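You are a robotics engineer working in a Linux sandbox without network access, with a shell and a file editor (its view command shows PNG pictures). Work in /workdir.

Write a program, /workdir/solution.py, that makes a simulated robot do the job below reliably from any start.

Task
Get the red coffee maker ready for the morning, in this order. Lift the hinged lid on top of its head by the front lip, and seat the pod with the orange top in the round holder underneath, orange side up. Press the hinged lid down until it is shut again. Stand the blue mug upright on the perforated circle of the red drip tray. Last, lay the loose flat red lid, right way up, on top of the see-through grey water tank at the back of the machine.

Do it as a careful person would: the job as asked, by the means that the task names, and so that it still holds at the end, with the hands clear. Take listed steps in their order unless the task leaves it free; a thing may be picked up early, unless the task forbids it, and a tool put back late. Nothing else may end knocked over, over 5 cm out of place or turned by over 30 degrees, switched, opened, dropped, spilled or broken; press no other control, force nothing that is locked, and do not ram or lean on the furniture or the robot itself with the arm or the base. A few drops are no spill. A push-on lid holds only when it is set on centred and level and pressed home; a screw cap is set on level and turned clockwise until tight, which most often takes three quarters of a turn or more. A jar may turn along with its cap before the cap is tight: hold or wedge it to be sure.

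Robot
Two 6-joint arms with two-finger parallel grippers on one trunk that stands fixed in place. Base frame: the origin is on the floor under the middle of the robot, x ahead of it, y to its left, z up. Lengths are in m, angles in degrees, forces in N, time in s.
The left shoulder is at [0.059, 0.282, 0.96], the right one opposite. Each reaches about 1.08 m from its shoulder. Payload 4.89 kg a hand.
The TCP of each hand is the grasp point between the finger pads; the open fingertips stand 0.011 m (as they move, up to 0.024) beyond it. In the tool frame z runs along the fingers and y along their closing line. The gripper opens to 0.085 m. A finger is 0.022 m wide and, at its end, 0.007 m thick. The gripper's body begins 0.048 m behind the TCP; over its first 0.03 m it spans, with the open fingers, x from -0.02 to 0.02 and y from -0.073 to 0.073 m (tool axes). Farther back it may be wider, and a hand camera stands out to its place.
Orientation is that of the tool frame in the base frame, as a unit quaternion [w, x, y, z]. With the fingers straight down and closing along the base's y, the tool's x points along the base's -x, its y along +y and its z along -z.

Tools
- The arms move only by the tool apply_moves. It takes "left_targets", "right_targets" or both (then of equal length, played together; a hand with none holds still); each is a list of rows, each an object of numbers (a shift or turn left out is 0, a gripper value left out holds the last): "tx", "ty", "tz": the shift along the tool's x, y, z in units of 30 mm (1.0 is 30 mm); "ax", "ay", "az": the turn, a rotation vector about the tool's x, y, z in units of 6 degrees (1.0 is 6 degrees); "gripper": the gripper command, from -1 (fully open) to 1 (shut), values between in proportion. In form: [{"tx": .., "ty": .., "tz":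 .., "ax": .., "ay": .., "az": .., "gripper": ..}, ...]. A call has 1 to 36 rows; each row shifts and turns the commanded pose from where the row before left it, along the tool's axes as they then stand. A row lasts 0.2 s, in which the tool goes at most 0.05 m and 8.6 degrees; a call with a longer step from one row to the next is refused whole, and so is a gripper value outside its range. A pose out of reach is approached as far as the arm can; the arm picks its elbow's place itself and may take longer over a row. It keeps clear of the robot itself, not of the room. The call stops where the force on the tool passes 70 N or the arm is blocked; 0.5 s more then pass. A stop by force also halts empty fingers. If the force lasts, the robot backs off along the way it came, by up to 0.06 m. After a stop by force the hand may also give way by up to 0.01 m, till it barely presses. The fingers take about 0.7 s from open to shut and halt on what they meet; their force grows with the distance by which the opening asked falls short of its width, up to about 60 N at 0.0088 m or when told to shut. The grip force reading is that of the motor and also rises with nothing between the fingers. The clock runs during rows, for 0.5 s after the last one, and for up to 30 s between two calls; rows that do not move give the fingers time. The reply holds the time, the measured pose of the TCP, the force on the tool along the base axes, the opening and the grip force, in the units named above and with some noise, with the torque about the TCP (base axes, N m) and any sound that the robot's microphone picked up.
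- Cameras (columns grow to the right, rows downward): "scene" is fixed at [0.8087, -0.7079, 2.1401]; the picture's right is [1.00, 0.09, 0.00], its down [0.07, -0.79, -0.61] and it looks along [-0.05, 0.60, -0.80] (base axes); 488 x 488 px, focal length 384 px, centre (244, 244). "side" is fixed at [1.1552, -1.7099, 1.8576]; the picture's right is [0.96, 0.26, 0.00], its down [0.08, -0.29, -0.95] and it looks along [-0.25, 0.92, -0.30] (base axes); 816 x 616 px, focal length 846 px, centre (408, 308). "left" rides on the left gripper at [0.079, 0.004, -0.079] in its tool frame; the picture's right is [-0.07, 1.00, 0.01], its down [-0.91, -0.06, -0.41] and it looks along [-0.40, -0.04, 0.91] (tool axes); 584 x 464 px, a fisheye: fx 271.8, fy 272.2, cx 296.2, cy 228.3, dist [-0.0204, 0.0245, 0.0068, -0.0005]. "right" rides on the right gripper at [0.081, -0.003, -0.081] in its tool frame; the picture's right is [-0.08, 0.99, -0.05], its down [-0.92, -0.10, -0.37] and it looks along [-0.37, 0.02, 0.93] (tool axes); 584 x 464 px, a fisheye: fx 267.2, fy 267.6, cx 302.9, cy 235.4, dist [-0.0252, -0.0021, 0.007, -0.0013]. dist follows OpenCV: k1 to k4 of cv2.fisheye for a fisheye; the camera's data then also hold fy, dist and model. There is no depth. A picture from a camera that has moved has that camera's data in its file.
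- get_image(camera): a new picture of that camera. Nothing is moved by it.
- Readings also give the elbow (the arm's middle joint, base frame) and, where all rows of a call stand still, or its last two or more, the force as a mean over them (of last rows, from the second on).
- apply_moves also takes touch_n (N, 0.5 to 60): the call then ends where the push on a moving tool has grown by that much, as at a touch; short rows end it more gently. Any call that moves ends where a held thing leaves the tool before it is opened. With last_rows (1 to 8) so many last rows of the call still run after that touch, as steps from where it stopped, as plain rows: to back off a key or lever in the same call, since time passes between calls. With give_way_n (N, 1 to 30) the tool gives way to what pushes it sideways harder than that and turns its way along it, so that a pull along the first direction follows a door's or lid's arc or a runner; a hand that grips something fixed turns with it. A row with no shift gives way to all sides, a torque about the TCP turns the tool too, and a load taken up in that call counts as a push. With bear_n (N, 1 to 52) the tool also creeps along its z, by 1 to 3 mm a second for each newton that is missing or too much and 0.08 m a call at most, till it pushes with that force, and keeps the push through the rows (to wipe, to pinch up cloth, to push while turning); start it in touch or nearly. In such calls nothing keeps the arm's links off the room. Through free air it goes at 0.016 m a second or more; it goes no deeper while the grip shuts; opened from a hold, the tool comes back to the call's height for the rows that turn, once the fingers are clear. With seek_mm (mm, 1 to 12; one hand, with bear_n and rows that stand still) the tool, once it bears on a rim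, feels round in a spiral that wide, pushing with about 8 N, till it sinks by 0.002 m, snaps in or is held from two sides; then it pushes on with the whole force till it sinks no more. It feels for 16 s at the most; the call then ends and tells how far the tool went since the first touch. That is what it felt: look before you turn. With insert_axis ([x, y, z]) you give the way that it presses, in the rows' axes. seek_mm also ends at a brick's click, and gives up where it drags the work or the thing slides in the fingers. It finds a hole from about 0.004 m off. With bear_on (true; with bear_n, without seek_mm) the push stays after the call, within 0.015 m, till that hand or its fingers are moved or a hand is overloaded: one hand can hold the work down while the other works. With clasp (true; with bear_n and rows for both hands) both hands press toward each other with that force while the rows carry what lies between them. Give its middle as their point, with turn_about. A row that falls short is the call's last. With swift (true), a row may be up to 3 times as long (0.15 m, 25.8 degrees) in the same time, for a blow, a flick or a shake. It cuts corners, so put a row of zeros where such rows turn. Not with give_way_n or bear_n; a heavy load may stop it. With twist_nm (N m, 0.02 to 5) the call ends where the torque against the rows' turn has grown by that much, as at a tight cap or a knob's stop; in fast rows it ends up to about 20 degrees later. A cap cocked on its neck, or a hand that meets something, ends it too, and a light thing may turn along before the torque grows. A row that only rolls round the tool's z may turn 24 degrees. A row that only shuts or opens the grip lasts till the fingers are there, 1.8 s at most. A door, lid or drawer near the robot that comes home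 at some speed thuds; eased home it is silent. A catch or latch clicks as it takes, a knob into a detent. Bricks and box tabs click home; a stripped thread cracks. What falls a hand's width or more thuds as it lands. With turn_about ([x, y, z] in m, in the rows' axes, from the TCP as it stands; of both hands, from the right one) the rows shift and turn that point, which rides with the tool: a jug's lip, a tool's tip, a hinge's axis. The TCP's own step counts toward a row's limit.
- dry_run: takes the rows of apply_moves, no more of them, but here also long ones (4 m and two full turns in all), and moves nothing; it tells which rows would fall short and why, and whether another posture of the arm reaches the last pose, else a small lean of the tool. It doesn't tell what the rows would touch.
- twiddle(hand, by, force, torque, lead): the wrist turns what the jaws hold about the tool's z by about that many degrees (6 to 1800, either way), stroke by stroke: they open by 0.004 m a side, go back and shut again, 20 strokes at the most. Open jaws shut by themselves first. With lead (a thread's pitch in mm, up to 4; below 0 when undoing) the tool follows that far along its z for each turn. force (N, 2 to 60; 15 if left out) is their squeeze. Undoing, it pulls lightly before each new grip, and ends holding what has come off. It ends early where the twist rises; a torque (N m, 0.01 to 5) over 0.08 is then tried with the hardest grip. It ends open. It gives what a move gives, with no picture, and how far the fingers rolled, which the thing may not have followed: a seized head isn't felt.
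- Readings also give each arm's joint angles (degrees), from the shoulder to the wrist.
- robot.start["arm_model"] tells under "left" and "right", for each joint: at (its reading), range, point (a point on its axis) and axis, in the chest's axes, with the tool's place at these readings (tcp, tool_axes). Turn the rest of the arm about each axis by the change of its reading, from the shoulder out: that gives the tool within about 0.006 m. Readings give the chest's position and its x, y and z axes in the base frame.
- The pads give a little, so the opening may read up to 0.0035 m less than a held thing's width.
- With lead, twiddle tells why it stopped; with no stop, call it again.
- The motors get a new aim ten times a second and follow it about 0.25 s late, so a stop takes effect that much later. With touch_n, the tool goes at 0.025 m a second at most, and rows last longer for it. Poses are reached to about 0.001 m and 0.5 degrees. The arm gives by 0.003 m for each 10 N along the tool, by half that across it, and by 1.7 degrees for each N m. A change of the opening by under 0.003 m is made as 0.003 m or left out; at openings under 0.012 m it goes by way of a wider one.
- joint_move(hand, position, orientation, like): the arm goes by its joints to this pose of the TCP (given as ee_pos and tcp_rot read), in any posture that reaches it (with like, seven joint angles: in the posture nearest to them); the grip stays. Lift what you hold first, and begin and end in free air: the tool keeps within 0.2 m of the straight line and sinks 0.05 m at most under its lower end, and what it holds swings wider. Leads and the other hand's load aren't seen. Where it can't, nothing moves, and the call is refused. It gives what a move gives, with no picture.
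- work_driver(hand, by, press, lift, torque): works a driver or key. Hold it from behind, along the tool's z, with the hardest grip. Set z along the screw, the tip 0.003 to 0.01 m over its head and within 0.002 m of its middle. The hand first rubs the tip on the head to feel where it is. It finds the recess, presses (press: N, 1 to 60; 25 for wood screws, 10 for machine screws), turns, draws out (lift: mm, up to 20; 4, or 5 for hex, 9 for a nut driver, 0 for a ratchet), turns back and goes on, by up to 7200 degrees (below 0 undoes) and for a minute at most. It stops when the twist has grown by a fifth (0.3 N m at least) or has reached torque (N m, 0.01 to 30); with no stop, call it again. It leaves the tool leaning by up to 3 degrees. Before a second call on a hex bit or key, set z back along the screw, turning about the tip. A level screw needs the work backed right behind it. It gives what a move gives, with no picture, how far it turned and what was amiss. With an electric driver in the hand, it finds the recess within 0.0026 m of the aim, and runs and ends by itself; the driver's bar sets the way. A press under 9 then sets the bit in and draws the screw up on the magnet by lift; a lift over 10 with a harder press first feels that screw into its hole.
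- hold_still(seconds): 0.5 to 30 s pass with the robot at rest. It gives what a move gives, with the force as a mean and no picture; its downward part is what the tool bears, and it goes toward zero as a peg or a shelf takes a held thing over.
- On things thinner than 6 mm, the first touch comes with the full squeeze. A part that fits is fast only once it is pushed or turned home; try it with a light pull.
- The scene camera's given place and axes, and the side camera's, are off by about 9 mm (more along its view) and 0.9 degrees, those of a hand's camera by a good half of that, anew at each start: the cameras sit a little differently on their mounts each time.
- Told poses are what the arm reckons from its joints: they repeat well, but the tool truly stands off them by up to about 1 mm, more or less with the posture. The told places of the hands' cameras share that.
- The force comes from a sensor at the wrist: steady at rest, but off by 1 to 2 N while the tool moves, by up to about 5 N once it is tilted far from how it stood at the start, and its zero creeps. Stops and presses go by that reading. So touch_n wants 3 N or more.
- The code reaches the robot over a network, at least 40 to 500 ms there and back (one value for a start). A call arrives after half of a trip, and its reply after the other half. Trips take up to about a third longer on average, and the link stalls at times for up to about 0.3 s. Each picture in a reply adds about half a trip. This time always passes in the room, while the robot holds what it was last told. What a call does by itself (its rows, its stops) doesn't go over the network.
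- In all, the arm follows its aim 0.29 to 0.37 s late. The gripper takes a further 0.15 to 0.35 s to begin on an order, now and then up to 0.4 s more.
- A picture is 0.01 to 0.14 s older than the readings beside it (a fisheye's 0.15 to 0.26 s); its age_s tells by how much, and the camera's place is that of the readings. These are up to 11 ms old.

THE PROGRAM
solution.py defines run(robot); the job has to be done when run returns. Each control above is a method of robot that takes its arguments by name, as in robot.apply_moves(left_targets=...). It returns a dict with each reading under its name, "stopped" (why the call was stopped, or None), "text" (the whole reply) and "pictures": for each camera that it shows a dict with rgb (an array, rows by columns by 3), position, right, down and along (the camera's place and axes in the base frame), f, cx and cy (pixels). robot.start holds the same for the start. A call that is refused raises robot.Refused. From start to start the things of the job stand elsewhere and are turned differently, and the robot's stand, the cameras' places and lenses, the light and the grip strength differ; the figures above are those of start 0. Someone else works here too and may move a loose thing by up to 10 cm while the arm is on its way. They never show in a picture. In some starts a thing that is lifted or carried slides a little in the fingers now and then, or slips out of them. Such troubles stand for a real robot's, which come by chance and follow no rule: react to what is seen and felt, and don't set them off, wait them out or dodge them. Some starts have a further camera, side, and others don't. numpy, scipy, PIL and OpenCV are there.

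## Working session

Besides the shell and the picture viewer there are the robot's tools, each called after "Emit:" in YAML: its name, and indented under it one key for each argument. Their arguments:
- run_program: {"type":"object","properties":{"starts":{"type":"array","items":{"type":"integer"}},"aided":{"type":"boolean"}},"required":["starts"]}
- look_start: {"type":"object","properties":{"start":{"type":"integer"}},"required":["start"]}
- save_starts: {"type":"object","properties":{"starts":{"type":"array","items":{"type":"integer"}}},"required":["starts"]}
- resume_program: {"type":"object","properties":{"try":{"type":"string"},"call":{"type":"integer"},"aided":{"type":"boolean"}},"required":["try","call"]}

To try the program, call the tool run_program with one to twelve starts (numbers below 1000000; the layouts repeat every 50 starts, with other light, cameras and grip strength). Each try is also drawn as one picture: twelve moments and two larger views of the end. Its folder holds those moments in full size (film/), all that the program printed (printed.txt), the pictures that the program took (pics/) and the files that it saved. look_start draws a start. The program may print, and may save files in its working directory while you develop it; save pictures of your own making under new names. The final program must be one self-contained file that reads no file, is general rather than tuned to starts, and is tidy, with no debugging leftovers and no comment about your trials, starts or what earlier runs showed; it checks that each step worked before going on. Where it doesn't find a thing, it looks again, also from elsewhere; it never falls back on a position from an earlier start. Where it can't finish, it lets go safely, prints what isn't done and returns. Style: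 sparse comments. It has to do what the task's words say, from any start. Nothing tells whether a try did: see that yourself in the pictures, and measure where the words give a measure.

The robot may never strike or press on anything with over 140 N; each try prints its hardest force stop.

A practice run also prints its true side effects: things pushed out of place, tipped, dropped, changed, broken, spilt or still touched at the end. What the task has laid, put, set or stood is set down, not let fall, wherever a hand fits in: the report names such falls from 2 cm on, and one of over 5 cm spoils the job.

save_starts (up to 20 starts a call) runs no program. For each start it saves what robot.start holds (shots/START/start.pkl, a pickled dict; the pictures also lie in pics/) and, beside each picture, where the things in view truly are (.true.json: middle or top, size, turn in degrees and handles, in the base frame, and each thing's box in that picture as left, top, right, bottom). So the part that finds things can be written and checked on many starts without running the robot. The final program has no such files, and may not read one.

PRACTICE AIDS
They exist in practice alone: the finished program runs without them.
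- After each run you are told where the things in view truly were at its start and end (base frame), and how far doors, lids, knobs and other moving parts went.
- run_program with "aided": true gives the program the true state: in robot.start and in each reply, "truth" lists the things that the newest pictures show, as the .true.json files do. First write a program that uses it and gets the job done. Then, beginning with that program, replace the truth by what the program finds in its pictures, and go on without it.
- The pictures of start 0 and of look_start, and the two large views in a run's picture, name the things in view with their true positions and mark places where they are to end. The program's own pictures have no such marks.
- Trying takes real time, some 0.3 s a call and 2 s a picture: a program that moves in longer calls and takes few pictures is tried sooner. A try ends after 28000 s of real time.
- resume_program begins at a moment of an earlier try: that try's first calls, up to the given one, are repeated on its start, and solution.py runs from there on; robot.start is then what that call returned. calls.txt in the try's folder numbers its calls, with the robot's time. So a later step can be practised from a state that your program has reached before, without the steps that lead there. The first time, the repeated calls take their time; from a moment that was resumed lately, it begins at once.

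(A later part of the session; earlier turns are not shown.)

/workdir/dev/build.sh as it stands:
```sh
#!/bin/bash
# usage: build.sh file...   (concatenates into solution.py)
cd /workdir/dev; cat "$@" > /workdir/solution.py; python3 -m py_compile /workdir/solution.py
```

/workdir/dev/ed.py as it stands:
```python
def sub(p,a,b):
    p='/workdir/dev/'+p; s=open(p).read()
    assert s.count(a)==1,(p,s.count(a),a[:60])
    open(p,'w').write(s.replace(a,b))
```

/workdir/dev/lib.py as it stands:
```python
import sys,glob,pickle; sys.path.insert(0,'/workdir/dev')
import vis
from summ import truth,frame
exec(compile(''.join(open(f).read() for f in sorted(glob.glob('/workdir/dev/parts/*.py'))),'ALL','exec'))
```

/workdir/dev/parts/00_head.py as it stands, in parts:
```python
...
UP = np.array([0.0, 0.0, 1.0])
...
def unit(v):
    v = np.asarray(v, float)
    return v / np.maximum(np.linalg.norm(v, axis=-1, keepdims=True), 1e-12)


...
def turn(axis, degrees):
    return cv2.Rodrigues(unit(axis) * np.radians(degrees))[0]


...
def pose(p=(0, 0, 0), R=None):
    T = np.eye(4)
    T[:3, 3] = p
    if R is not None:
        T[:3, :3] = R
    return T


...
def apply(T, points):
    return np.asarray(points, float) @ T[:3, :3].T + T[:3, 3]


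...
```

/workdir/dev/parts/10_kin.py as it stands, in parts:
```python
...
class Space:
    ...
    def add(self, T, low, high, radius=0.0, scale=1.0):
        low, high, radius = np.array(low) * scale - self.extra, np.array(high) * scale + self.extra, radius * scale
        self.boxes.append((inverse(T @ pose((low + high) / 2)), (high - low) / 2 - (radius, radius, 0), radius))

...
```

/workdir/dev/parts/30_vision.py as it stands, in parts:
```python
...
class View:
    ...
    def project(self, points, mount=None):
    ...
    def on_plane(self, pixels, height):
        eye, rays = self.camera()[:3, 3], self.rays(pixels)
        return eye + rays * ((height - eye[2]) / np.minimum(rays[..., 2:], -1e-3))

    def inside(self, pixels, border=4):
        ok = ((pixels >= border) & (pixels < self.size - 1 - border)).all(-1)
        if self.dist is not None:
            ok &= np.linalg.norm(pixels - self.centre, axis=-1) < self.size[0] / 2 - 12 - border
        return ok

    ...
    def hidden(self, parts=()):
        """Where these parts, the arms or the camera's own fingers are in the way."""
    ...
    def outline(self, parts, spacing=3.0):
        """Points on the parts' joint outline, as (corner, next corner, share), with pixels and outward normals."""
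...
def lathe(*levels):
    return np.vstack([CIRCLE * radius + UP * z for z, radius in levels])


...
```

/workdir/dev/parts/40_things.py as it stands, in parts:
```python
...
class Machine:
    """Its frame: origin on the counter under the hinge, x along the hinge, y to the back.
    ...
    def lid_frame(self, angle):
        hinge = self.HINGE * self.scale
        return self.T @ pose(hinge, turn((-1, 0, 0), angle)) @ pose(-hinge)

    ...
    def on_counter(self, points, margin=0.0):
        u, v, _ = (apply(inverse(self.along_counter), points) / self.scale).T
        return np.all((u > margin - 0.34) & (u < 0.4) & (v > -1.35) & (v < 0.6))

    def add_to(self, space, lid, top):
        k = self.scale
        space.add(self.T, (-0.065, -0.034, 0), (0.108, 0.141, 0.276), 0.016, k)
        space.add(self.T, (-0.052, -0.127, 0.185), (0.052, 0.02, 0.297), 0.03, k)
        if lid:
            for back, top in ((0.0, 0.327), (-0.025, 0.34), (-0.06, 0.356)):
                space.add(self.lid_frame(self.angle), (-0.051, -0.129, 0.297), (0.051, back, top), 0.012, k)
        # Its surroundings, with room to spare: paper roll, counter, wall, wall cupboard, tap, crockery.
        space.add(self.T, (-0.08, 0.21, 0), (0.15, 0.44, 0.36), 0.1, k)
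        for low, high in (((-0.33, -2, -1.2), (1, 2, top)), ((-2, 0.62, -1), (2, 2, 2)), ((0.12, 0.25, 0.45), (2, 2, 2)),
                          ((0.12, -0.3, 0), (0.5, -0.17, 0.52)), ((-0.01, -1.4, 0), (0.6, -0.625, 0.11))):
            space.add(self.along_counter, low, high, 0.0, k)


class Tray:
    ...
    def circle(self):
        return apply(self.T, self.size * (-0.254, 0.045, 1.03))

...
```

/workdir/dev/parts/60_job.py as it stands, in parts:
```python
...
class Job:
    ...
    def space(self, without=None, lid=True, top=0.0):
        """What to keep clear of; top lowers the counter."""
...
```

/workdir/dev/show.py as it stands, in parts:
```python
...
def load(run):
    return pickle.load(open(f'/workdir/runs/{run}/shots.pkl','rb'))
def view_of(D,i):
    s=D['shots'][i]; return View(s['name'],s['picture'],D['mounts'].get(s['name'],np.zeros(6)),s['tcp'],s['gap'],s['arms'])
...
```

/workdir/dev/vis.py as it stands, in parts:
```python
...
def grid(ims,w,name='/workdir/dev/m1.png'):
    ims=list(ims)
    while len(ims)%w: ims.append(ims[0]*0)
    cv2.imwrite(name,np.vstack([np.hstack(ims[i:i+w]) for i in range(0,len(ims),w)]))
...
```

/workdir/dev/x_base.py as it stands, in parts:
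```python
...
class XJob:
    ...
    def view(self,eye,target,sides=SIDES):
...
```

```bash
cd /workdir/dev; python3 - <<'E'
from ed import sub
sub('parts/40_things.py','''            for back, top in ((0.0, 0.327), (-0.025, 0.34), (-0.06, 0.356)):
                space.add(self.lid_frame(self.angle), (-0.051, -0.129, 0.297), (0.051, back, top), 0.012, k)''','''            for back, height in ((0.0, 0.327), (-0.025, 0.34), (-0.06, 0.356)):
                space.add(self.lid_frame(self.angle), (-0.051, -0.129, 0.297), (0.051, back, height), 0.012, k)''')
E
time python3 t_plan.py pmt > plan3.txt; paste -d'\n' plan2.txt plan3.txt | cut -c1-130 | head -0; cat plan3.txt
```

```text
0: | (5.9)l 5.9 t55 w49 c28 | via l 0.9 t55 w12 c24 6s | via l 2.7 t50 w8 c39
1: | l 2.1 t25 w49 c33 | r 1.4 t55 w12 c50 | via l 1.1 t24 w8 c50
2: | l 1.7 t15 w45 c30 | r 1.5 t55 w12 c35 | l 1.8 t12 w7 c45
3: | l 3.1 t45 w46 c31 | r 2.8 t45 w12 c19 | via l 1.6 t42 w7 c44
4: | l 2.0 t15 w51 c29 | l 2.8 t45 w12 c22 | l 5.5 t24 w41 c52
5: | l 4.3 t45 w45 c19 | r 1.1 t55 w12 c47 | via l 1.8 t42 w7 c44
6: | l 2.7 t35 w50 c32 | l 2.8 t55 w12 c18 | via l 1.4 t34 w8 c48
7: | l 1.7 t15 w45 c22 | r 1.1 t55 w12 c47 | l 5.2 t24 w7 c45
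8: | l 2.4 t25 w45 c21 | r 1.7 t55 w12 c44 | via l 1.4 t34 w7 c46
9: | l 3.1 t45 w49 c35 | r 1.4 t55 w12 c64 | l 4.5 t57 w8 c34
10: | l 2.7 t35 w50 c19 | r 2.0 t45 w12 c23 | via l 1.5 t34 w8 c48
11: | l 2.1 t25 w46 c29 | via r 0.9 t55 w12 c45 8s | l 3.0 t24 w7 c46
12: | r 2.4 t25 w48 c32 | (5.5)via r 1.1 t55 w12 c46 24s | (7.3)r 7.3 t42 w39 c21
13: | l 2.6 t25 w48 c23 | r 5.4 t42 w11 c7 | via l 1.4 t34 w8 c48
14: | l 3.2 t45 w48 c35 | r 1.2 t55 w12 c61 | via l 1.6 t42 w8 c44
15: | r 2.4 t25 w50 c35 | via r 0.8 t55 w12 c45 8s | NONE
16: | l 1.7 t15 w45 c22 | r 1.3 t55 w12 c52 | via l 0.7 t12 w7 c45
17: | l 2.1 t25 w46 c29 | l 0.9 t55 w12 c22 | l 3.0 t24 w7 c46
18: | l 2.7 t35 w51 c20 | r 1.6 t55 w12 c58 | via l 1.6 t42 w8 c44
19: | l 2.8 t35 w50 c32 | (6.2)via l 1.1 t55 w12 c17 8s | via l 1.7 t42 w8 c44
20: | l 3.1 t45 w50 c25 | via l 0.9 t55 w12 c25 6s | via l 1.7 t42 w8 c44
21: | l 3.0 t45 w50 c25 | l 1.2 t55 w12 c15 | via l 1.7 t42 w8 c44
22: | l 3.5 t45 w50 c25 | r 1.3 t55 w12 c71 | via l 1.8 t42 w8 c44
23: | l 3.2 t45 w45 c20 | r 2.0 t55 w12 c30 | via l 1.6 t42 w7 c44
24: | l 2.8 t35 w49 c30 | r 5.5 t56 w11 c11 | via l 1.6 t42 w8 c44
25: | l 2.7 t35 w50 c32 | r 2.9 t45 w12 c39 | l 4.6 t24 w8 c52
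26: | l 3.1 t45 w49 c24 | via r 1.0 t55 w12 c53 6s | via l 1.6 t42 w8 c44
27: | l 2.1 t25 w44 c27 | r 1.2 t55 w12 c55 | l 5.4 t42 w36 c35
28: | l 2.9 t35 w50 c19 | (6.3)via r 0.8 t55 w12 c39 9s | via l 1.6 t42 w8 c44
29: | l 3.2 t45 w50 c25 | l 1.8 t55 w12 c20 | via l 1.9 t50 w8 c39
30: | l 2.9 t35 w50 c19 | r 1.8 t45 w12 c43 | via l 1.4 t34 w8 c48
31: | l 3.9 t45 w50 c25 | r 4.2 t45 w12 c28 | via l 1.6 t42 w8 c44
32: | l 3.1 t45 w45 c19 | r 1.1 t55 w12 c58 | via l 1.4 t34 w7 c45
33: | (6.3)via l 3.0 t35 w50 c19 | l 1.5 t45 w12 c20 | via l 1.7 t42 w8 c44
34: | (9.5)via l 6.0 t55 w49 c28 | via r 0.9 t55 w12 c60 5s | via l 2.9 t57 w8 c34
35: | l 3.0 t35 w46 c27 | r 1.1 t55 w12 c59 | via l 1.6 t42 w7 c44
36: | l 2.3 t25 w44 c20 | r 1.1 t55 w12 c48 | via l 1.1 t24 w7 c44
37: | l 3.4 t45 w50 c25 | r 1.1 t55 w12 c40 | via l 1.6 t42 w8 c44
38: | l 2.1 t25 w45 c28 | r 2.7 t45 w12 c24 | l 3.9 t42 w37 c35
39: | l 2.7 t35 w51 c20 | r 3.1 t45 w12 c35 | via l 1.6 t34 w8 c48
40: | l 1.8 t15 w49 c27 | (6.4)via l 0.7 t55 w12 c20 11s | via l 1.1 t24 w8 c51
41: | l 3.0 t45 w49 c24 | r 2.8 t45 w12 c36 | (5.8)via l 1.6 t42 w8 c44
42: | l 3.0 t45 w50 c25 | via l 1.0 t55 w12 c23 6s | via l 1.7 t42 w8 c44
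43: | (5.9)l 5.9 t45 w50 c11 | r 1.1 t55 w12 c62 | via l 2.0 t50 w8 c39
44: | l 3.5 t45 w50 c25 | r 3.6 t45 w12 c9 | via l 1.9 t50 w8 c39
45: | l 2.6 t25 w48 c23 | r 2.6 t45 w12 c17 | via l 1.1 t24 w8 c50
46: | l 2.2 t25 w45 c21 | r 1.4 t55 w12 c32 | (6.5)via l 1.0 t24 w7 c45
47: | l 4.2 t45 w49 c24 | l 1.9 t55 w12 c25 | via l 1.9 t42 w8 c44
48: | l 2.0 t25 w45 c28 | r 1.2 t55 w12 c43 | via l 1.1 t24 w7 c45
49: | l 2.1 t25 w49 c24 | r 4.6 t42 w11 c8 | via l 1.2 t24 w8 c51
real	2m9.843s
user	3m53.818s
sys	0m2.886s
```

```bash
cd /workdir/dev; ./build.sh parts/*.py x_dbg.py; cp -r parts parts_bak2; cat brief.py; cat lg.sh
```

```text
import sys,glob,re
for d in sorted(glob.glob(f'/workdir/runs/{sys.argv[1]}_start*'),key=lambda d:int(d.split('start')[1])):
    out=[]; last=0
    try: L=open(d+'/log.txt').read().split('\n')
    except FileNotFoundError: continue
    for l in L:
        l=re.sub(r' +',' ',l).replace('[ ','[').replace(' ]',']'); h=re.match(r'\[(\d+) p(-?\d+) \d+s\] (.*)',l)
        if not h:
            if 'Error' in l or 'Trouble:' in l: out.append(l[:100])
            continue
        c,p,t=h.groups(); w=t.split()[0]
        if w=='gripped': last=0
        if w=='plan': out.append('|'+re.sub(r' 0\.0\d+$','',t[5:]).replace(' False','').replace('True','via').replace('left','L').replace('right','R').replace('tank lid','lid'))
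        elif w in('TROUBLE','PUT','STOP','REACH','carry','LYING','FINAL','NOTICED') or t.startswith('recheck failed') or 'thud' in t: out.append(f'[{c} p{p}] '+t.replace('stopped in row','r')[:70])
        elif w=='hold' and 'SLID' in t:
            v=float(t.split('SLID ')[1].split()[0])
            if v>last+2.5: out.append(f'slid{v:.0f}'); last=v
        elif w=='pressed': out.append('P'+t.split(']')[0].split()[-1])
        elif w=='inspect': out.append('I'+re.sub(r'inspect fit (\S+)/\d+ (\[.*?\]).*lean (\S+).*',r'\1\2 \3',t))
        elif w=='survey': out.append('S'+re.sub(r'survey fit (\S+)/\d+ .*?(\[.*?\]).*',r'\1\2',t) if 'err' in t else 'S'+t[11:15])
    print(d.split('start')[1]+':',' '.join(out))
#!/bin/bash
# lg.sh run [pattern]
grep -v -E "\] (course|in|gripped|down|pick|hover) " /workdir/runs/$1/log.txt | grep -E "${2:-.}" | sed -E 's/ +/ /g; s/\[ /[/g; s/ size .*//; s/ [0-9]+s\]/]/' | cut -c1-170
```

Emit:
run_program:
  starts: [10,11,12,13,14,16]
  aided: true

```text
start 10: the program ran to its end; ended at 346 s after 177 calls; force stops 0; side effects: none; picture: runs/030_start10/film.png
truly, at the start (base frame, m): coffee maker lid middle [0.808, 0.163, 1.295], turned to -0.0 degrees (shut 0.0, open 80.0); mild coffee pod middle [0.745, -0.093, 0.992], turned -27.0 degrees; mug middle [0.56, -0.291, 1.019], turned -7.0 degrees; drip tray top [0.782, 0.115, 1.003], turned -43.0 degrees; water tank lid middle [0.826, -0.244, 0.98], turned -29.0 degrees; coffee maker water tank middle [0.905, 0.298, 1.136], turned 152.0 degrees; pod coffee maker middle [0.86, 0.213, 1.12], turned -28.0 degrees; eight ounce brew button middle [0.89, 0.149, 1.134], slid to -0.0 (shut 0.0, open 0.002); coffee maker drip tray middle [0.796, 0.099, 0.986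], turned -43.0 degrees; six ounce brew button middle [0.89, 0.149, 1.1], slid to -0.0 (shut 0.0, open 0.002); coffee maker power button middle [0.89, 0.149, 1.062], slid to -0.0 (shut 0.0, open 0.002)
truly, at the end (base frame, m): coffee maker lid middle [0.807, 0.165, 1.296], turned to 0.3 degrees (shut 0.0, open 80.0); mild coffee pod middle [0.797, 0.149, 1.254], turned -19.0 degrees; pod holder top [0.798, 0.149, 1.231], turned -29.0 degrees; mug middle [0.786, 0.096, 1.054], turned -83.0 degrees; drip tray top [0.782, 0.115, 1.003], turned -43.0 degrees; water tank lid middle [0.905, 0.296, 1.25], turned -28.0 degrees; coffee maker water tank middle [0.905, 0.298, 1.136], turned 151.0 degrees
truly, parts that move: coffee maker lid turns from 0 (shut) to 80 (open) degrees: -0 at the start, -0 to 76.1 on the way, 0.3 at the end; eight ounce brew button slides from 0 (shut) to 2 (open) mm: -0 at the start, -0 to -0 on the way, -0 at the end; six ounce brew button slides from 0 (shut) to 2 (open) mm: -0 at the start, -0 to -0 on the way, -0 at the end; coffee maker power button slides from 0 (shut) to 2 (open) mm: -0 at the start, -0 to -0 on the way, -0 at the end; tap lever turns from 0 (shut) to 55 (open) degrees: 0 at the start, 0 to 0 on the way, 0 at the end; tap spout turns from 0 (shut) to -60 (open) degrees: 0 at the start, 0 to 0 on the way, 0 at the end; drying rack link turns from 0 (shut) to 85 (open) degrees: -0 at the start, -0 to -0 on the way, -0 at the end; drying rack link turns from 0 (shut) to 85 (open) degrees: -0 at the start, -0 to -0 on the way, -0 at the end

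start 11: the program ran to its end; ended at 362 s after 200 calls; force stops 0; side effects: none; picture: runs/030_start11/film.png
truly, at the start (base frame, m): coffee maker lid middle [0.817, 0.363, 1.203], turned to -0.0 degrees (shut 0.0, open 80.0); mild coffee pod middle [0.746, 0.02, 0.926], turned -104.0 degrees; mug middle [0.704, -0.249, 0.952], turned -166.0 degrees; drip tray top [0.81, 0.323, 0.939], turned -36.0 degrees; water tank lid middle [0.867, 0.011, 0.916], turned -5.0 degrees; coffee maker water tank middle [0.886, 0.498, 1.058], turned 161.0 degrees
truly, at the end (base frame, m): coffee maker lid middle [0.816, 0.364, 1.203], turned to 0.2 degrees (shut 0.0, open 80.0); mild coffee pod middle [0.81, 0.347, 1.165], turned -111.0 degrees; pod holder top [0.81, 0.348, 1.144], turned -20.0 degrees; mug middle [0.806, 0.307, 0.987], turned -104.0 degrees; drip tray top [0.81, 0.323, 0.939], turned -36.0 degrees; water tank lid middle [0.884, 0.498, 1.162], turned -20.0 degrees; coffee maker water tank middle [0.886, 0.498, 1.058], turned 160.0 degrees
truly, parts that move: coffee maker lid turns from 0 (shut) to 80 (open) degrees: -0 at the start, -0 to 76.9 on the way, 0.2 at the end; eight ounce brew button slides from 0 (shut) to 2 (open) mm: -0 at the start, -0 to -0 on the way, -0 at the end; six ounce brew button slides from 0 (shut) to 2 (open) mm: -0 at the start, -0 to -0 on the way, -0 at the end; coffee maker power button slides from 0 (shut) to 2 (open) mm: -0 at the start, -0 to -0 on the way, -0 at the end; tap lever turns from 0 (shut) to 55 (open) degrees: 0 at the start, 0 to 0 on the way, 0 at the end; tap spout turns from 0 (shut) to -60 (open) degrees: 0 at the start, 0 to 0 on the way, 0 at the end; drying rack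 link turns from 0 (shut) to 85 (open) degrees: -0 at the start, -0 to -0 on the way, -0 at the end; drying rack link turns from 0 (shut) to 85 (open) degrees: -0 at the start, -0 to -0 on the way, -0 at the end

start 12: the program ran to its end; ended at 412 s after 194 calls; force stops 0; side effects: none; picture: runs/030_start12/film.png
truly, at the start (base frame, m): coffee maker lid middle [0.755, -0.405, 1.331], turned to -0.0 degrees (shut 0.0, open 80.0); mild coffee pod middle [0.517, -0.451, 1.037], turned -134.0 degrees; pod holder top [0.739, -0.411, 1.269], turned -68.0 degrees; mug middle [0.272, -0.825, 1.068], turned 33.0 degrees; drip tray top [0.707, -0.416, 1.053], turned -58.0 degrees; water tank lid middle [0.537, -0.64, 1.026], turned 110.0 degrees; coffee maker water tank middle [0.911, -0.365, 1.177], turned 112.0 degrees; mug middle [0.382, -0.921, 1.064], turned 107.0 degrees; decaf coffee pod middle [0.227, -1.049, 1.043], turned -11.0 degrees; pod tray middle [0.245, -1.072, 1.025], turned -51.0 degrees; dark coffee pod middle [0.189, -1.092, 1.043], turned -43.0 degrees; decaf coffee pod middle [0.264, -1.095, 1.043], turned 109.0 degrees; dark coffee pod middle [0.232, -1.132, 1.043], turned 77.0 degrees
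truly, at the end (base frame, m): coffee maker lid middle [0.755, -0.404, 1.331], turned to 0.2 degrees (shut 0.0, open 80.0); mild coffee pod middle [0.738, -0.411, 1.291], turned -57.0 degrees; mug middle [0.694, -0.429, 1.107], turned -133.0 degrees; drip tray top [0.707, -0.416, 1.053], turned -58.0 degrees; water tank lid middle [0.909, -0.364, 1.288], turned 112.0 degrees; coffee maker water tank middle [0.908, -0.364, 1.177], turned 112.0 degrees
truly, parts that move: coffee maker lid turns from 0 (shut) to 80 (open) degrees: -0 at the start, -0 to 76.1 on the way, 0.2 at the end; eight ounce brew button slides from 0 (shut) to 2 (open) mm: -0 at the start, -0 to -0 on the way, -0 at the end; tap spout turns from 0 (shut) to -60 (open) degrees: 0 at the start, 0 to 0 on the way, 0 at the end; six ounce brew button slides from 0 (shut) to 2 (open) mm: -0 at the start, -0 to -0 on the way, -0 at the end; tap lever turns from 0 (shut) to 55 (open) degrees: 0 at the start, 0 to 0 on the way, 0 at the end; coffee maker power button slides from 0 (shut) to 2 (open) mm: -0 at the start, -0 to -0 on the way, -0 at the end; drying rack link turns from 0 (shut) to 85 (open) degrees: -0 at the start, -0 to -0 on the way, -0 at the end; drying rack link turns from 0 (shut) to 85 (open) degrees: 0 at the start, 0 to 0 on the way, 0 at the end

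start 13: the program ran to its end; ended at 426 s after 204 calls; force stops 0; side effects: pod tipped; picture: runs/030_start13/film.png
truly, at the start (base frame, m): coffee maker lid middle [0.846, 0.225, 1.206], turned to -0.0 degrees (shut 0.0, open 80.0); mild coffee pod middle [0.729, -0.071, 0.914], turned -84.0 degrees; mug middle [0.657, -0.492, 0.938], turned -13.0 degrees; drip tray top [0.828, 0.177, 0.925], turned -12.0 degrees; water tank lid middle [0.868, -0.141, 0.903], turned 68.0 degrees; coffee maker water tank middle [0.929, 0.361, 1.053], turned -24.0 degrees
truly, at the end (base frame, m): coffee maker lid middle [0.873, 0.285, 1.246], turned to 76.8 degrees (shut 0.0, open 80.0); mild coffee pod middle [0.75, 0.27, 0.912], turned 150.0 degrees; pod holder top [0.839, 0.209, 1.144], turned -24.0 degrees; mug middle [0.657, -0.492, 0.938], turned -13.0 degrees; drip tray top [0.828, 0.177, 0.925], turned -12.0 degrees; water tank lid middle [0.868, -0.141, 0.903], turned 68.0 degrees; coffee maker water tank middle [0.929, 0.361, 1.053], turned -24.0 degrees; pod coffee maker middle [0.892, 0.276, 1.037], turned -24.0 degrees; eight ounce brew button middle [0.925, 0.217, 1.051], slid to -0.0 (shut 0.0, open 0.002); six ounce brew button middle [0.925, 0.217, 1.019], slid to -0.0 (shut 0.0, open 0.002); coffee maker power button middle [0.925, 0.217, 0.982], slid to -0.0 (shut 0.0, open 0.002); coffee maker drip tray middle [0.848, 0.17, 0.908], turned -12.0 degrees; coffee maker cord middle [1.002, 0.436, 0.908]; paper towel roll middle [1.1, 0.489, 1.053], turned 18.0 degrees
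truly, parts that move: coffee maker lid turns from 0 (shut) to 80 (open) degrees: -0 at the start, -0 to 76.8 on the way, 76.8 at the end; eight ounce brew button slides from 0 (shut) to 2 (open) mm: -0 at the start, -0 to -0 on the way, -0 at the end; six ounce brew button slides from 0 (shut) to 2 (open) mm: -0 at the start, -0 to -0 on the way, -0 at the end; coffee maker power button slides from 0 (shut) to 2 (open) mm: -0 at the start, -0 to -0 on the way, -0 at the end; tap lever turns from 0 (shut) to 55 (open) degrees: 0 at the start, 0 to 0 on the way, 0 at the end; tap spout turns from 0 (shut) to -60 (open) degrees: 0 at the start, 0 to 0 on the way, 0 at the end; drying rack link turns from 0 (shut) to 85 (open) degrees: 0 at the start, 0 to 0 on the way, 0 at the end; drying rack link turns from 0 (shut) to 85 (open) degrees: -0 at the start, -0 to -0 on the way, -0 at the end
e 1740, in bring
    raise Trouble(why)
<run_path>.Trouble: the pod is nowhere to be seen

start 14: the program ran to its end; ended at 385 s after 173 calls; force stops 0; side effects: none; picture: runs/030_start14/film.png
truly, at the start (base frame, m): coffee maker lid middle [0.856, 0.295, 1.304], turned to -0.0 degrees (shut 0.0, open 80.0); mild coffee pod middle [0.701, 0.062, 1.01], turned 47.0 degrees; mug middle [0.781, -0.305, 1.04], turned -142.0 degrees; drip tray top [0.833, 0.244, 1.025], turned -13.0 degrees; water tank lid middle [0.91, -0.043, 0.999], turned 66.0 degrees; coffee maker water tank middle [0.936, 0.435, 1.15], turned 158.0 degrees; pod coffee maker middle [0.901, 0.348, 1.134], turned -22.0 degrees; coffee maker drip tray middle [0.852, 0.237, 1.007], turned -13.0 degrees; eight ounce brew button middle [0.936, 0.289, 1.149], slid to -0.0 (shut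 0.0, open 0.002); six ounce brew button middle [0.936, 0.289, 1.116], slid to -0.0 (shut 0.0, open 0.002); coffee maker power button middle [0.936, 0.289, 1.078], slid to -0.0 (shut 0.0, open 0.002)
truly, at the end (base frame, m): coffee maker lid middle [0.856, 0.296, 1.305], turned to 0.3 degrees (shut 0.0, open 80.0); mild coffee pod middle [0.85, 0.279, 1.264], turned 38.0 degrees; pod holder top [0.849, 0.28, 1.242], turned -23.0 degrees; mug middle [0.829, 0.231, 1.078], turned -118.0 degrees; drip tray top [0.833, 0.244, 1.025], turned -13.0 degrees; water tank lid middle [0.937, 0.433, 1.261], turned 157.0 degrees; coffee maker water tank middle [0.936, 0.435, 1.15], turned 157.0 degrees
truly, parts that move: coffee maker lid turns from 0 (shut) to 80 (open) degrees: -0 at the start, -0 to 76 on the way, 0.3 at the end; eight ounce brew button slides from 0 (shut) to 2 (open) mm: -0 at the start, -0 to -0 on the way, -0 at the end; six ounce brew button slides from 0 (shut) to 2 (open) mm: -0 at the start, -0 to -0 on the way, -0 at the end; coffee maker power button slides from 0 (shut) to 2 (open) mm: -0 at the start, -0 to -0 on the way, -0 at the end; tap lever turns from 0 (shut) to 55 (open) degrees: 0 at the start, 0 to 0 on the way, 0 at the end; tap spout turns from 0 (shut) to -60 (open) degrees: 0 at the start, 0 to 0 on the way, 0 at the end; drying rack link turns from 0 (shut) to 85 (open) degrees: 0 at the start, 0 to 0 on the way, 0 at the end; drying rack link turns from 0 (shut) to 85 (open) degrees: 0 at the start, 0 to 0 on the way, 0 at the end

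start 16: the program ran to its end; ended at 421 s after 185 calls; force stops 0; side effects: none; picture: runs/030_start16/film.png
truly, at the start (base frame, m): coffee maker lid middle [0.824, 0.252, 1.114], turned to -0.0 degrees (shut 0.0, open 80.0); mild coffee pod middle [0.765, -0.003, 0.841], turned 122.0 degrees; pod holder top [0.818, 0.237, 1.056], turned -21.0 degrees; mug middle [0.668, -0.35, 0.862], turned -56.0 degrees; drip tray top [0.793, 0.199, 0.85], turned -11.0 degrees; water tank lid middle [0.876, -0.039, 0.83], turned -20.0 degrees; coffee maker water tank middle [0.896, 0.383, 0.97], turned 159.0 degrees
truly, at the end (base frame, m): coffee maker lid middle [0.822, 0.254, 1.114], turned to 0.3 degrees (shut 0.0, open 80.0); mild coffee pod middle [0.817, 0.239, 1.076], turned 120.0 degrees; pod holder top [0.816, 0.239, 1.056], turned -22.0 degrees; mug middle [0.799, 0.182, 0.894], turned -76.0 degrees; drip tray top [0.793, 0.199, 0.85], turned -11.0 degrees; water tank lid middle [0.895, 0.384, 1.073], turned -22.0 degrees; coffee maker water tank middle [0.896, 0.383, 0.97], turned 158.0 degrees
truly, parts that move: coffee maker lid turns from 0 (shut) to 80 (open) degrees: -0 at the start, -0 to 76.7 on the way, 0.3 at the end; eight ounce brew button slides from 0 (shut) to 2 (open) mm: -0 at the start, -0 to -0 on the way, -0 at the end; six ounce brew button slides from 0 (shut) to 2 (open) mm: -0 at the start, -0 to -0 on the way, -0 at the end; coffee maker power button slides from 0 (shut) to 2 (open) mm: -0 at the start, -0 to -0 on the way, -0 at the end; tap spout turns from 0 (shut) to -60 (open) degrees: 0 at the start, 0 to 0 on the way, 0 at the end; tap lever turns from 0 (shut) to 55 (open) degrees: 0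 at the start, 0 to 0 on the way, 0 at the end; drying rack link turns from 0 (shut) to 85 (open) degrees: -0 at the start, -0 to -0 on the way, -0 at the end
```

```bash
cd /workdir/dev; python3 brief.py 030 | cut -c1-900; ./lg.sh 030_start13 | head -24
```

```text
10: S0.57[-1.1 -1.1 0.4] |pod 2.7 L 35.0 [58 p24] recheck failed fit 0.39/80 angle 76.9 /76.1 err [-0.4 -0.7 0.4] yaw 0. I0.89[-4.9 -0.4 0.8] 0.7/0 P17.4 |mug 2.1 R 45.0 I0.43[1.5 -2.6 1.2] 1.5/0 |lid 0.6 R via 0.0 |lid 1.5 L 34.0 I0.90[-0.4 -0.1 1.] 0.9/0 [177 p69] FINAL lid 0.3 mug 1.8/0 tank 2.0/0 yaw -0.6
11: S0.63[0.6 0.8 0.7] |pod 2.1 L 25.0 I0.81[0.9 -1.2 -0.7] 2.4/0 P10. |mug 1.6 R via 20.0 slid3 slid6 |mug 1.0 R 55.0 I0.49[1.2 -8.7 0.6] 4.1/0 |lid 3.0 L 24.0 slid6 [155 p62] PUT DOWN |lid 3.0 L 24.0 slid6 I0.84[0.2 -0.2 0.6] 0.3/0 [200 p80] FINAL lid 0.2 mug 2.0/0 tank 2.0/0 yaw -0.1
12: S0.75[-0.5 -0.5 0.5] |pod 2.4 R 25.0 I0.75[-3. -0.6 -0.6] 1.1/0 P8.4 |mug 2.3 R via 20.0 |mug 1.1 R 55.0 I0.46[-4.1 1.9 0.7] 1.8/0 |lid 7.3 R 42.0 I0.79[-0.6 0.6 0.4] 0.8/0 [194 p69] FINAL lid 0.2 mug 1.3/0 tank 1.0/0 yaw -0.3
13: S0.65[0.3 0.2 -1.3] |pod 2.7 L 25.0 [51 p20] STOP r 6 (left hand): the held thing left the tool; the commanded pose slid127 [55 p21] TROUBLE the pod is not in the hand [78 p32] TROUBLE the pod is nowhere to be seen [93 p40] TROUBLE the pod is nowhere to be seen [108 p48] TROUBLE the pod is nowhere to be seen [123 p56] TROUBLE the pod is nowhere to be seen [142 p66] TROUBLE the pod is nowhere to be seen [159 p75] TROUBLE the pod is nowhere to be seen [174 p83] TROUBLE the pod is nowhere to be seen [189 p91] TROUBLE the pod is nowhere to be seen [204 p99] TROUBLE the pod is nowhere to be seen <run_path>.Trouble: the pod is nowhere to be seen [204 p99] FINAL lid 76.8 mug 691.2/0 tank 505.7/0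 yaw -0.1
14: S0.61[-0.2 -1.3 -0.3] |pod 3.1 L 35.0 [52 p22] recheck failed fit 0.32/73 angle 76.6 /76.0 err [-0.6 -0.7 -0.3] yaw - I0.86[-4. -1.7 2.3] 0.4/0 P11.4 |mug 1.2 R 55.0 I0.41[3.8 -0.2 0.1] 2.6/0 |lid 1.5 R via 34.0 |lid 1.6 L 42.0 I0.78[1.8 -0.5 0.4] 0.5/0 [173 p68] FINAL lid 0.3 mug 6.7/0 tank 2.2/0 yaw -0.0
16: S0.63[0.9 0.3 0.7] |pod 1.7 L 15.0 [41 p15] TROUBLE the fingers did not get round the pod |pod 1.7 L 15.0 I0.77[1.4 1.1 -0.9] 3.0/0 P6.9 |mug 1.3 R 55.0 I0.46[1. -2.1 -0.7] 1.8/0 |lid 0.8 R via 12.0 |lid 0.7 L 12.0 I0.94[-1.2 0.8 0.6] 0.7/0 [185 p73] FINAL lid 0.3 mug 1.7/0 tank 1.4/0 yaw -0.4
[14 p7] survey fit 0.65/834 angle 0.3 /-0.0 err [0.3 0.2 -1.3] yaw 0.5 z0 0.1 circle [-1.2 2.1 -1.6]
[18 p7] twisted [-1. -0.1 2.2]
[19 p7] swept [-0.9 0.4 1.4] [0.0011 0.458 ]
[23 p9] recheck fit 0.63/263 angle 43.6 /43.2 err [0.6 0.3 -1.3] yaw 0.5
[31 p11] recheck fit 0.62/279 angle 76.8 /76.8 err [0.3 0.5 -1.3] yaw 0.4
[35 p13] located fit 0.82/33 pod err [-1.6 1.7 -0.4] yaw 0.0 lean 0.0/0
[35 p13] plan pod 2.7 left False 25.0 0.0479
[42 p16] hold fit 0.59/37 [-0.2 -0.2 -0.7 0.3 -0.4 0.4] 0.0479 pod err [-0.7 -0.2 -0.8] yaw 0.0 lean 0.5/0
[44 p17] hold fit 0.60/38 [-0.2 -0.2 -0.4 0.5 -0.4 0.3] 0.0479 pod err [-1.5 -0.5 -0.2] yaw 0.0 lean 0.6/0
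[46 p18] hold fit 0.87/52 [0.2 -0.3 -0.6 0.6 -0.7 0.7] 0.0479 pod err [-1. -0.1 -0.8] yaw 0.0 lean 0.9/0
[48 p19] hold fit 0.95/58 [0.1 -0.3 -0.9 0.2 -0.7 0.6] 0.0479 pod err [-0.7 0.2 -0.8] yaw 0.0 lean 1.1/0
[50 p20] hold fit 0.51/31 [-0.1 0.3 -0.7 1.1 -0.5 -0.3] 0.0479 pod err [-1. 0. -0.9] yaw 0.0 lean 0.9/0
[51 p20] STOP stopped in row 6 (left hand): the held thing left the tool; the commanded pose is now the measured one
[53 p21] hold fit 0.00/0 [0. 0. 0. 0. 0. 0.] 0.0437 SLID 126.8 pod err [-45.7 -22.9 116.2] yaw 0.0 lean 0.2/82
[55 p21] TROUBLE the pod is not in the hand
[78 p32] TROUBLE the pod is nowhere to be seen
[93 p40] TROUBLE the pod is nowhere to be seen
[108 p48] TROUBLE the pod is nowhere to be seen
[123 p56] TROUBLE the pod is nowhere to be seen
[142 p66] TROUBLE the pod is nowhere to be seen
[159 p75] TROUBLE the pod is nowhere to be seen
[174 p83] TROUBLE the pod is nowhere to be seen
[189 p91] TROUBLE the pod is nowhere to be seen
[204 p99] TROUBLE the pod is nowhere to be seen
```

```bash
cd /workdir/dev; cat show.py; python3 show.py 030_start13 19 20 21 22; sed -n 48,56p /workdir/runs/030_start13/calls.txt | cut -c1-200
```

```text
import sys
from lib import *
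def load(run):
    return pickle.load(open(f'/workdir/runs/{run}/shots.pkl','rb'))
def view_of(D,i):
    s=D['shots'][i]; return View(s['name'],s['picture'],D['mounts'].get(s['name'],np.zeros(6)),s['tcp'],s['gap'],s['arms'])
if __name__=='__main__':
    D=load(sys.argv[1]); ims=[]
    for i in map(int,sys.argv[2:]):
        im=D['shots'][i]['picture']['rgb'][:,:,::-1].copy()
        im=cv2.resize(im,(584,464)); ims.append(vis.label(im,f"{i} {D['shots'][i]['name']}"))
    vis.grid(ims,min(3,len(ims)) if len(ims)!=4 else 2)
48 120.5 s get_image
49 122.9 s apply_moves
50 123.1 s get_image
51 125.0 s apply_moves
52 127.3 s apply_moves
53 127.5 s get_image
54 129.7 s apply_moves
55 132.4 s apply_moves
56 132.7 s get_image
```

View /workdir/dev/m1.png

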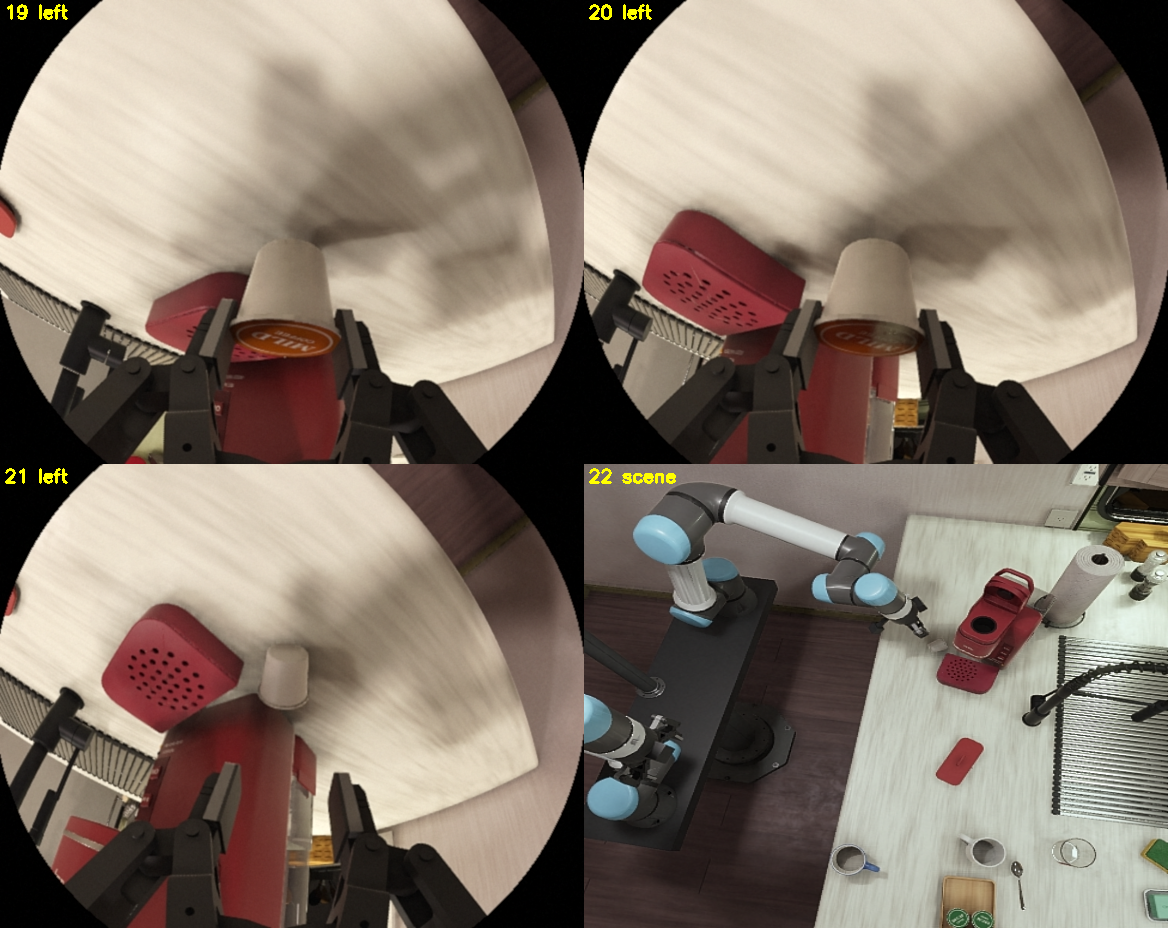

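```bash
cd /workdir/dev; cat > t_fall.py <<'E'
from show import *
import time
D=load('030_start13')
for i,s in enumerate(D['shots'][20:42],20):
    v=view_of(D,i); t=s['truth']['mild coffee pod']; c=np.array(t['centre']); p=v.project(c[None])[0]; e=v.told[:3,3]-c
    print(i,s['name'],c,t['tilt'],t['yaw'],np.round(p),bool(v.inside(p)),round(np.linalg.norm(e),2),round(np.degrees(np.arcsin(unit(e)[2]))))
print(t, D['shots'][30]['machine'])
E
python3 t_fall.py
```

```text
20 left [0.705 0.247 0.932] 0 -85.0 [287. 299.] True 0.13 30
21 left [0.75  0.27  0.912] 82 150.0 [284. 210.] True 0.24 48
22 scene [0.75  0.27  0.912] 82 150.0 [295. 191.] True 1.46 61
23 left [0.75  0.27  0.912] 82 150.0 [305. 200.] True 0.34 46
24 left [0.75  0.27  0.912] 82 150.0 [305. 200.] True 0.34 46
25 right [0.75  0.27  0.912] 82 150.0 [499. 465.] False 0.7 16
26 left [0.75  0.27  0.912] 82 150.0 [-10. 427.] False 0.57 25
27 right [0.75  0.27  0.912] 82 150.0 [499. 250.] True 0.95 34
28 right [0.75  0.27  0.912] 82 150.0 [465. 154.] True 0.51 28
29 right [0.75  0.27  0.912] 82 150.0 [473.  90.] True 0.8 17
30 right [0.75  0.27  0.912] 82 150.0 [574. -37.] False 0.81 17
31 left [0.75  0.27  0.912] 82 150.0 [368. 186.] True 0.3 53
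32 left [0.75  0.27  0.912] 82 150.0 [129.  77.] True 0.29 54
33 scene [0.75  0.27  0.912] 82 150.0 [295. 191.] True 1.46 61
34 left [0.75  0.27  0.912] 82 150.0 [129.  77.] True 0.29 54
35 right [0.75  0.27  0.912] 82 150.0 [501. 250.] True 0.95 33
36 right [0.75  0.27  0.912] 82 150.0 [462. 154.] True 0.51 28
37 right [0.75  0.27  0.912] 82 150.0 [473.  91.] True 0.8 17
38 right [0.75  0.27  0.912] 82 150.0 [574. -37.] False 0.81 17
39 left [0.75  0.27  0.912] 82 150.0 [369. 185.] True 0.3 53
40 left [0.75  0.27  0.912] 82 150.0 [130.  77.] True 0.29 54
41 scene [0.75  0.27  0.912] 82 150.0 [295. 191.] True 1.46 61
{'name': 'mild coffee pod', 'centre': [0.75, 0.27, 0.912], 'size': [0.048, 0.048, 0.045], 'yaw': 150.0, 'tilt': 82, 'foot_top_z': [0.88, 0.945]} [  0.8693   0.2785   0.8911 -23.8741   0.9783  76.8438]
```

```bash
cd /workdir/dev; cat > t_fall.py <<'E'
from show import *
import time
D=load('030_start13')
def grain(view,g0=0.012,blur=1.2):
    gy,gx=np.gradient(np.log(cv2.GaussianBlur(view.rgb,(0,0),blur)+20),axis=(0,1)); g=gx+1j*gy
    return (g*g).sum(2)/((np.abs(g)**2).sum(2)+g0**2)*(view.hidden()<0.5)
SH=np.mgrid[-22:23:2,-22:23:2].reshape(2,-1).T
ims=[]
for i in (21,23,28,31,32,27):
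    s=D['shots'][i]; v=view_of(D,i); m=Machine(s['machine']); k=m.scale; t0=time.time()
    body=lathe((0,0.0182*k),(0.046*k,0.0235*k))
    rests=[pose(R=turn(UP,y))@pose((0,0,0.0212*k),turn((0,1,0),82))@pose(-UP*0.023*k) for y in range(0,360,20)]+[pose(UP*0.046*k,turn((0,1,0),180))]
    F=grain(v); res=[]
    for px in np.mgrid[40:560:40,30:440:40].reshape(2,-1).T:
        place=v.on_plane(px,m.counter+0.022)-UP*0.022
        if not m.on_counter(place) or np.linalg.norm(place-v.told[:3,3])>0.55 or not v.inside(px,25): continue
        for j,R in enumerate(rests):
            p,n=v.outline([apply(pose(place)@R,body)],4)[3:]
            if len(p)<10: continue
            at=np.clip(np.round(p).astype(int)+SH[:,None],0,v.size-1)
            sc=(F[at[...,1],at[...,0]]@((n[:,0]-1j*n[:,1])**2)).real/len(p)
            b=sc.argmax(); res.append((sc[b],j,v.on_plane(px+SH[b],m.counter+0.022),p+SH[b]))
    res.sort(key=lambda r:-r[0]); top=[]
    for r in res:
        if all(np.linalg.norm(r[2]-q[2])>0.03 for q in top): top.append(r)
        if len(top)==3: break
    print(i,f'{time.time()-t0:.1f}s',[(round(r[0],2),r[1]*20,np.round(r[2][:2],3)) for r in top])
    im=s['picture']['rgb'][:,:,::-1].copy()
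    for r,c in zip(top,((0,255,0),(255,0,0),(255,255,0))):
        for q in r[3]: cv2.circle(im,tuple(np.round(q).astype(int)),1,c,-1)
    ims.append(im)
vis.grid(ims,3)
E
python3 t_fall.py | sed 's/np.float64//g; s/array//g'
```

```text
21 1.0s [((0.74), 360, ([0.75, 0.27])), ((0.7), 100, ([0.561, 0.258])), ((0.61), 100, ([ 1.119, -0.045]))]
23 0.7s [((0.8), 20, ([0.751, 0.266])), ((0.67), 100, ([0.878, 0.399])), ((0.6), 260, ([0.847, 0.383]))]
28 0.8s [((0.7), 360, ([ 1.167, -0.151])), ((0.7), 360, ([0.868, 0.182])), ((0.66), 240, ([0.911, 0.165]))]
31 0.8s [((0.71), 220, ([0.872, 0.4  ])), ((0.66), 80, ([ 0.867, -0.069])), ((0.64), 200, ([0.749, 0.272]))]
32 0.7s [((0.74), 40, ([0.75 , 0.272])), ((0.68), 260, ([0.87 , 0.395])), ((0.64), 80, ([1.133, 0.102]))]
27 0.0s []
```

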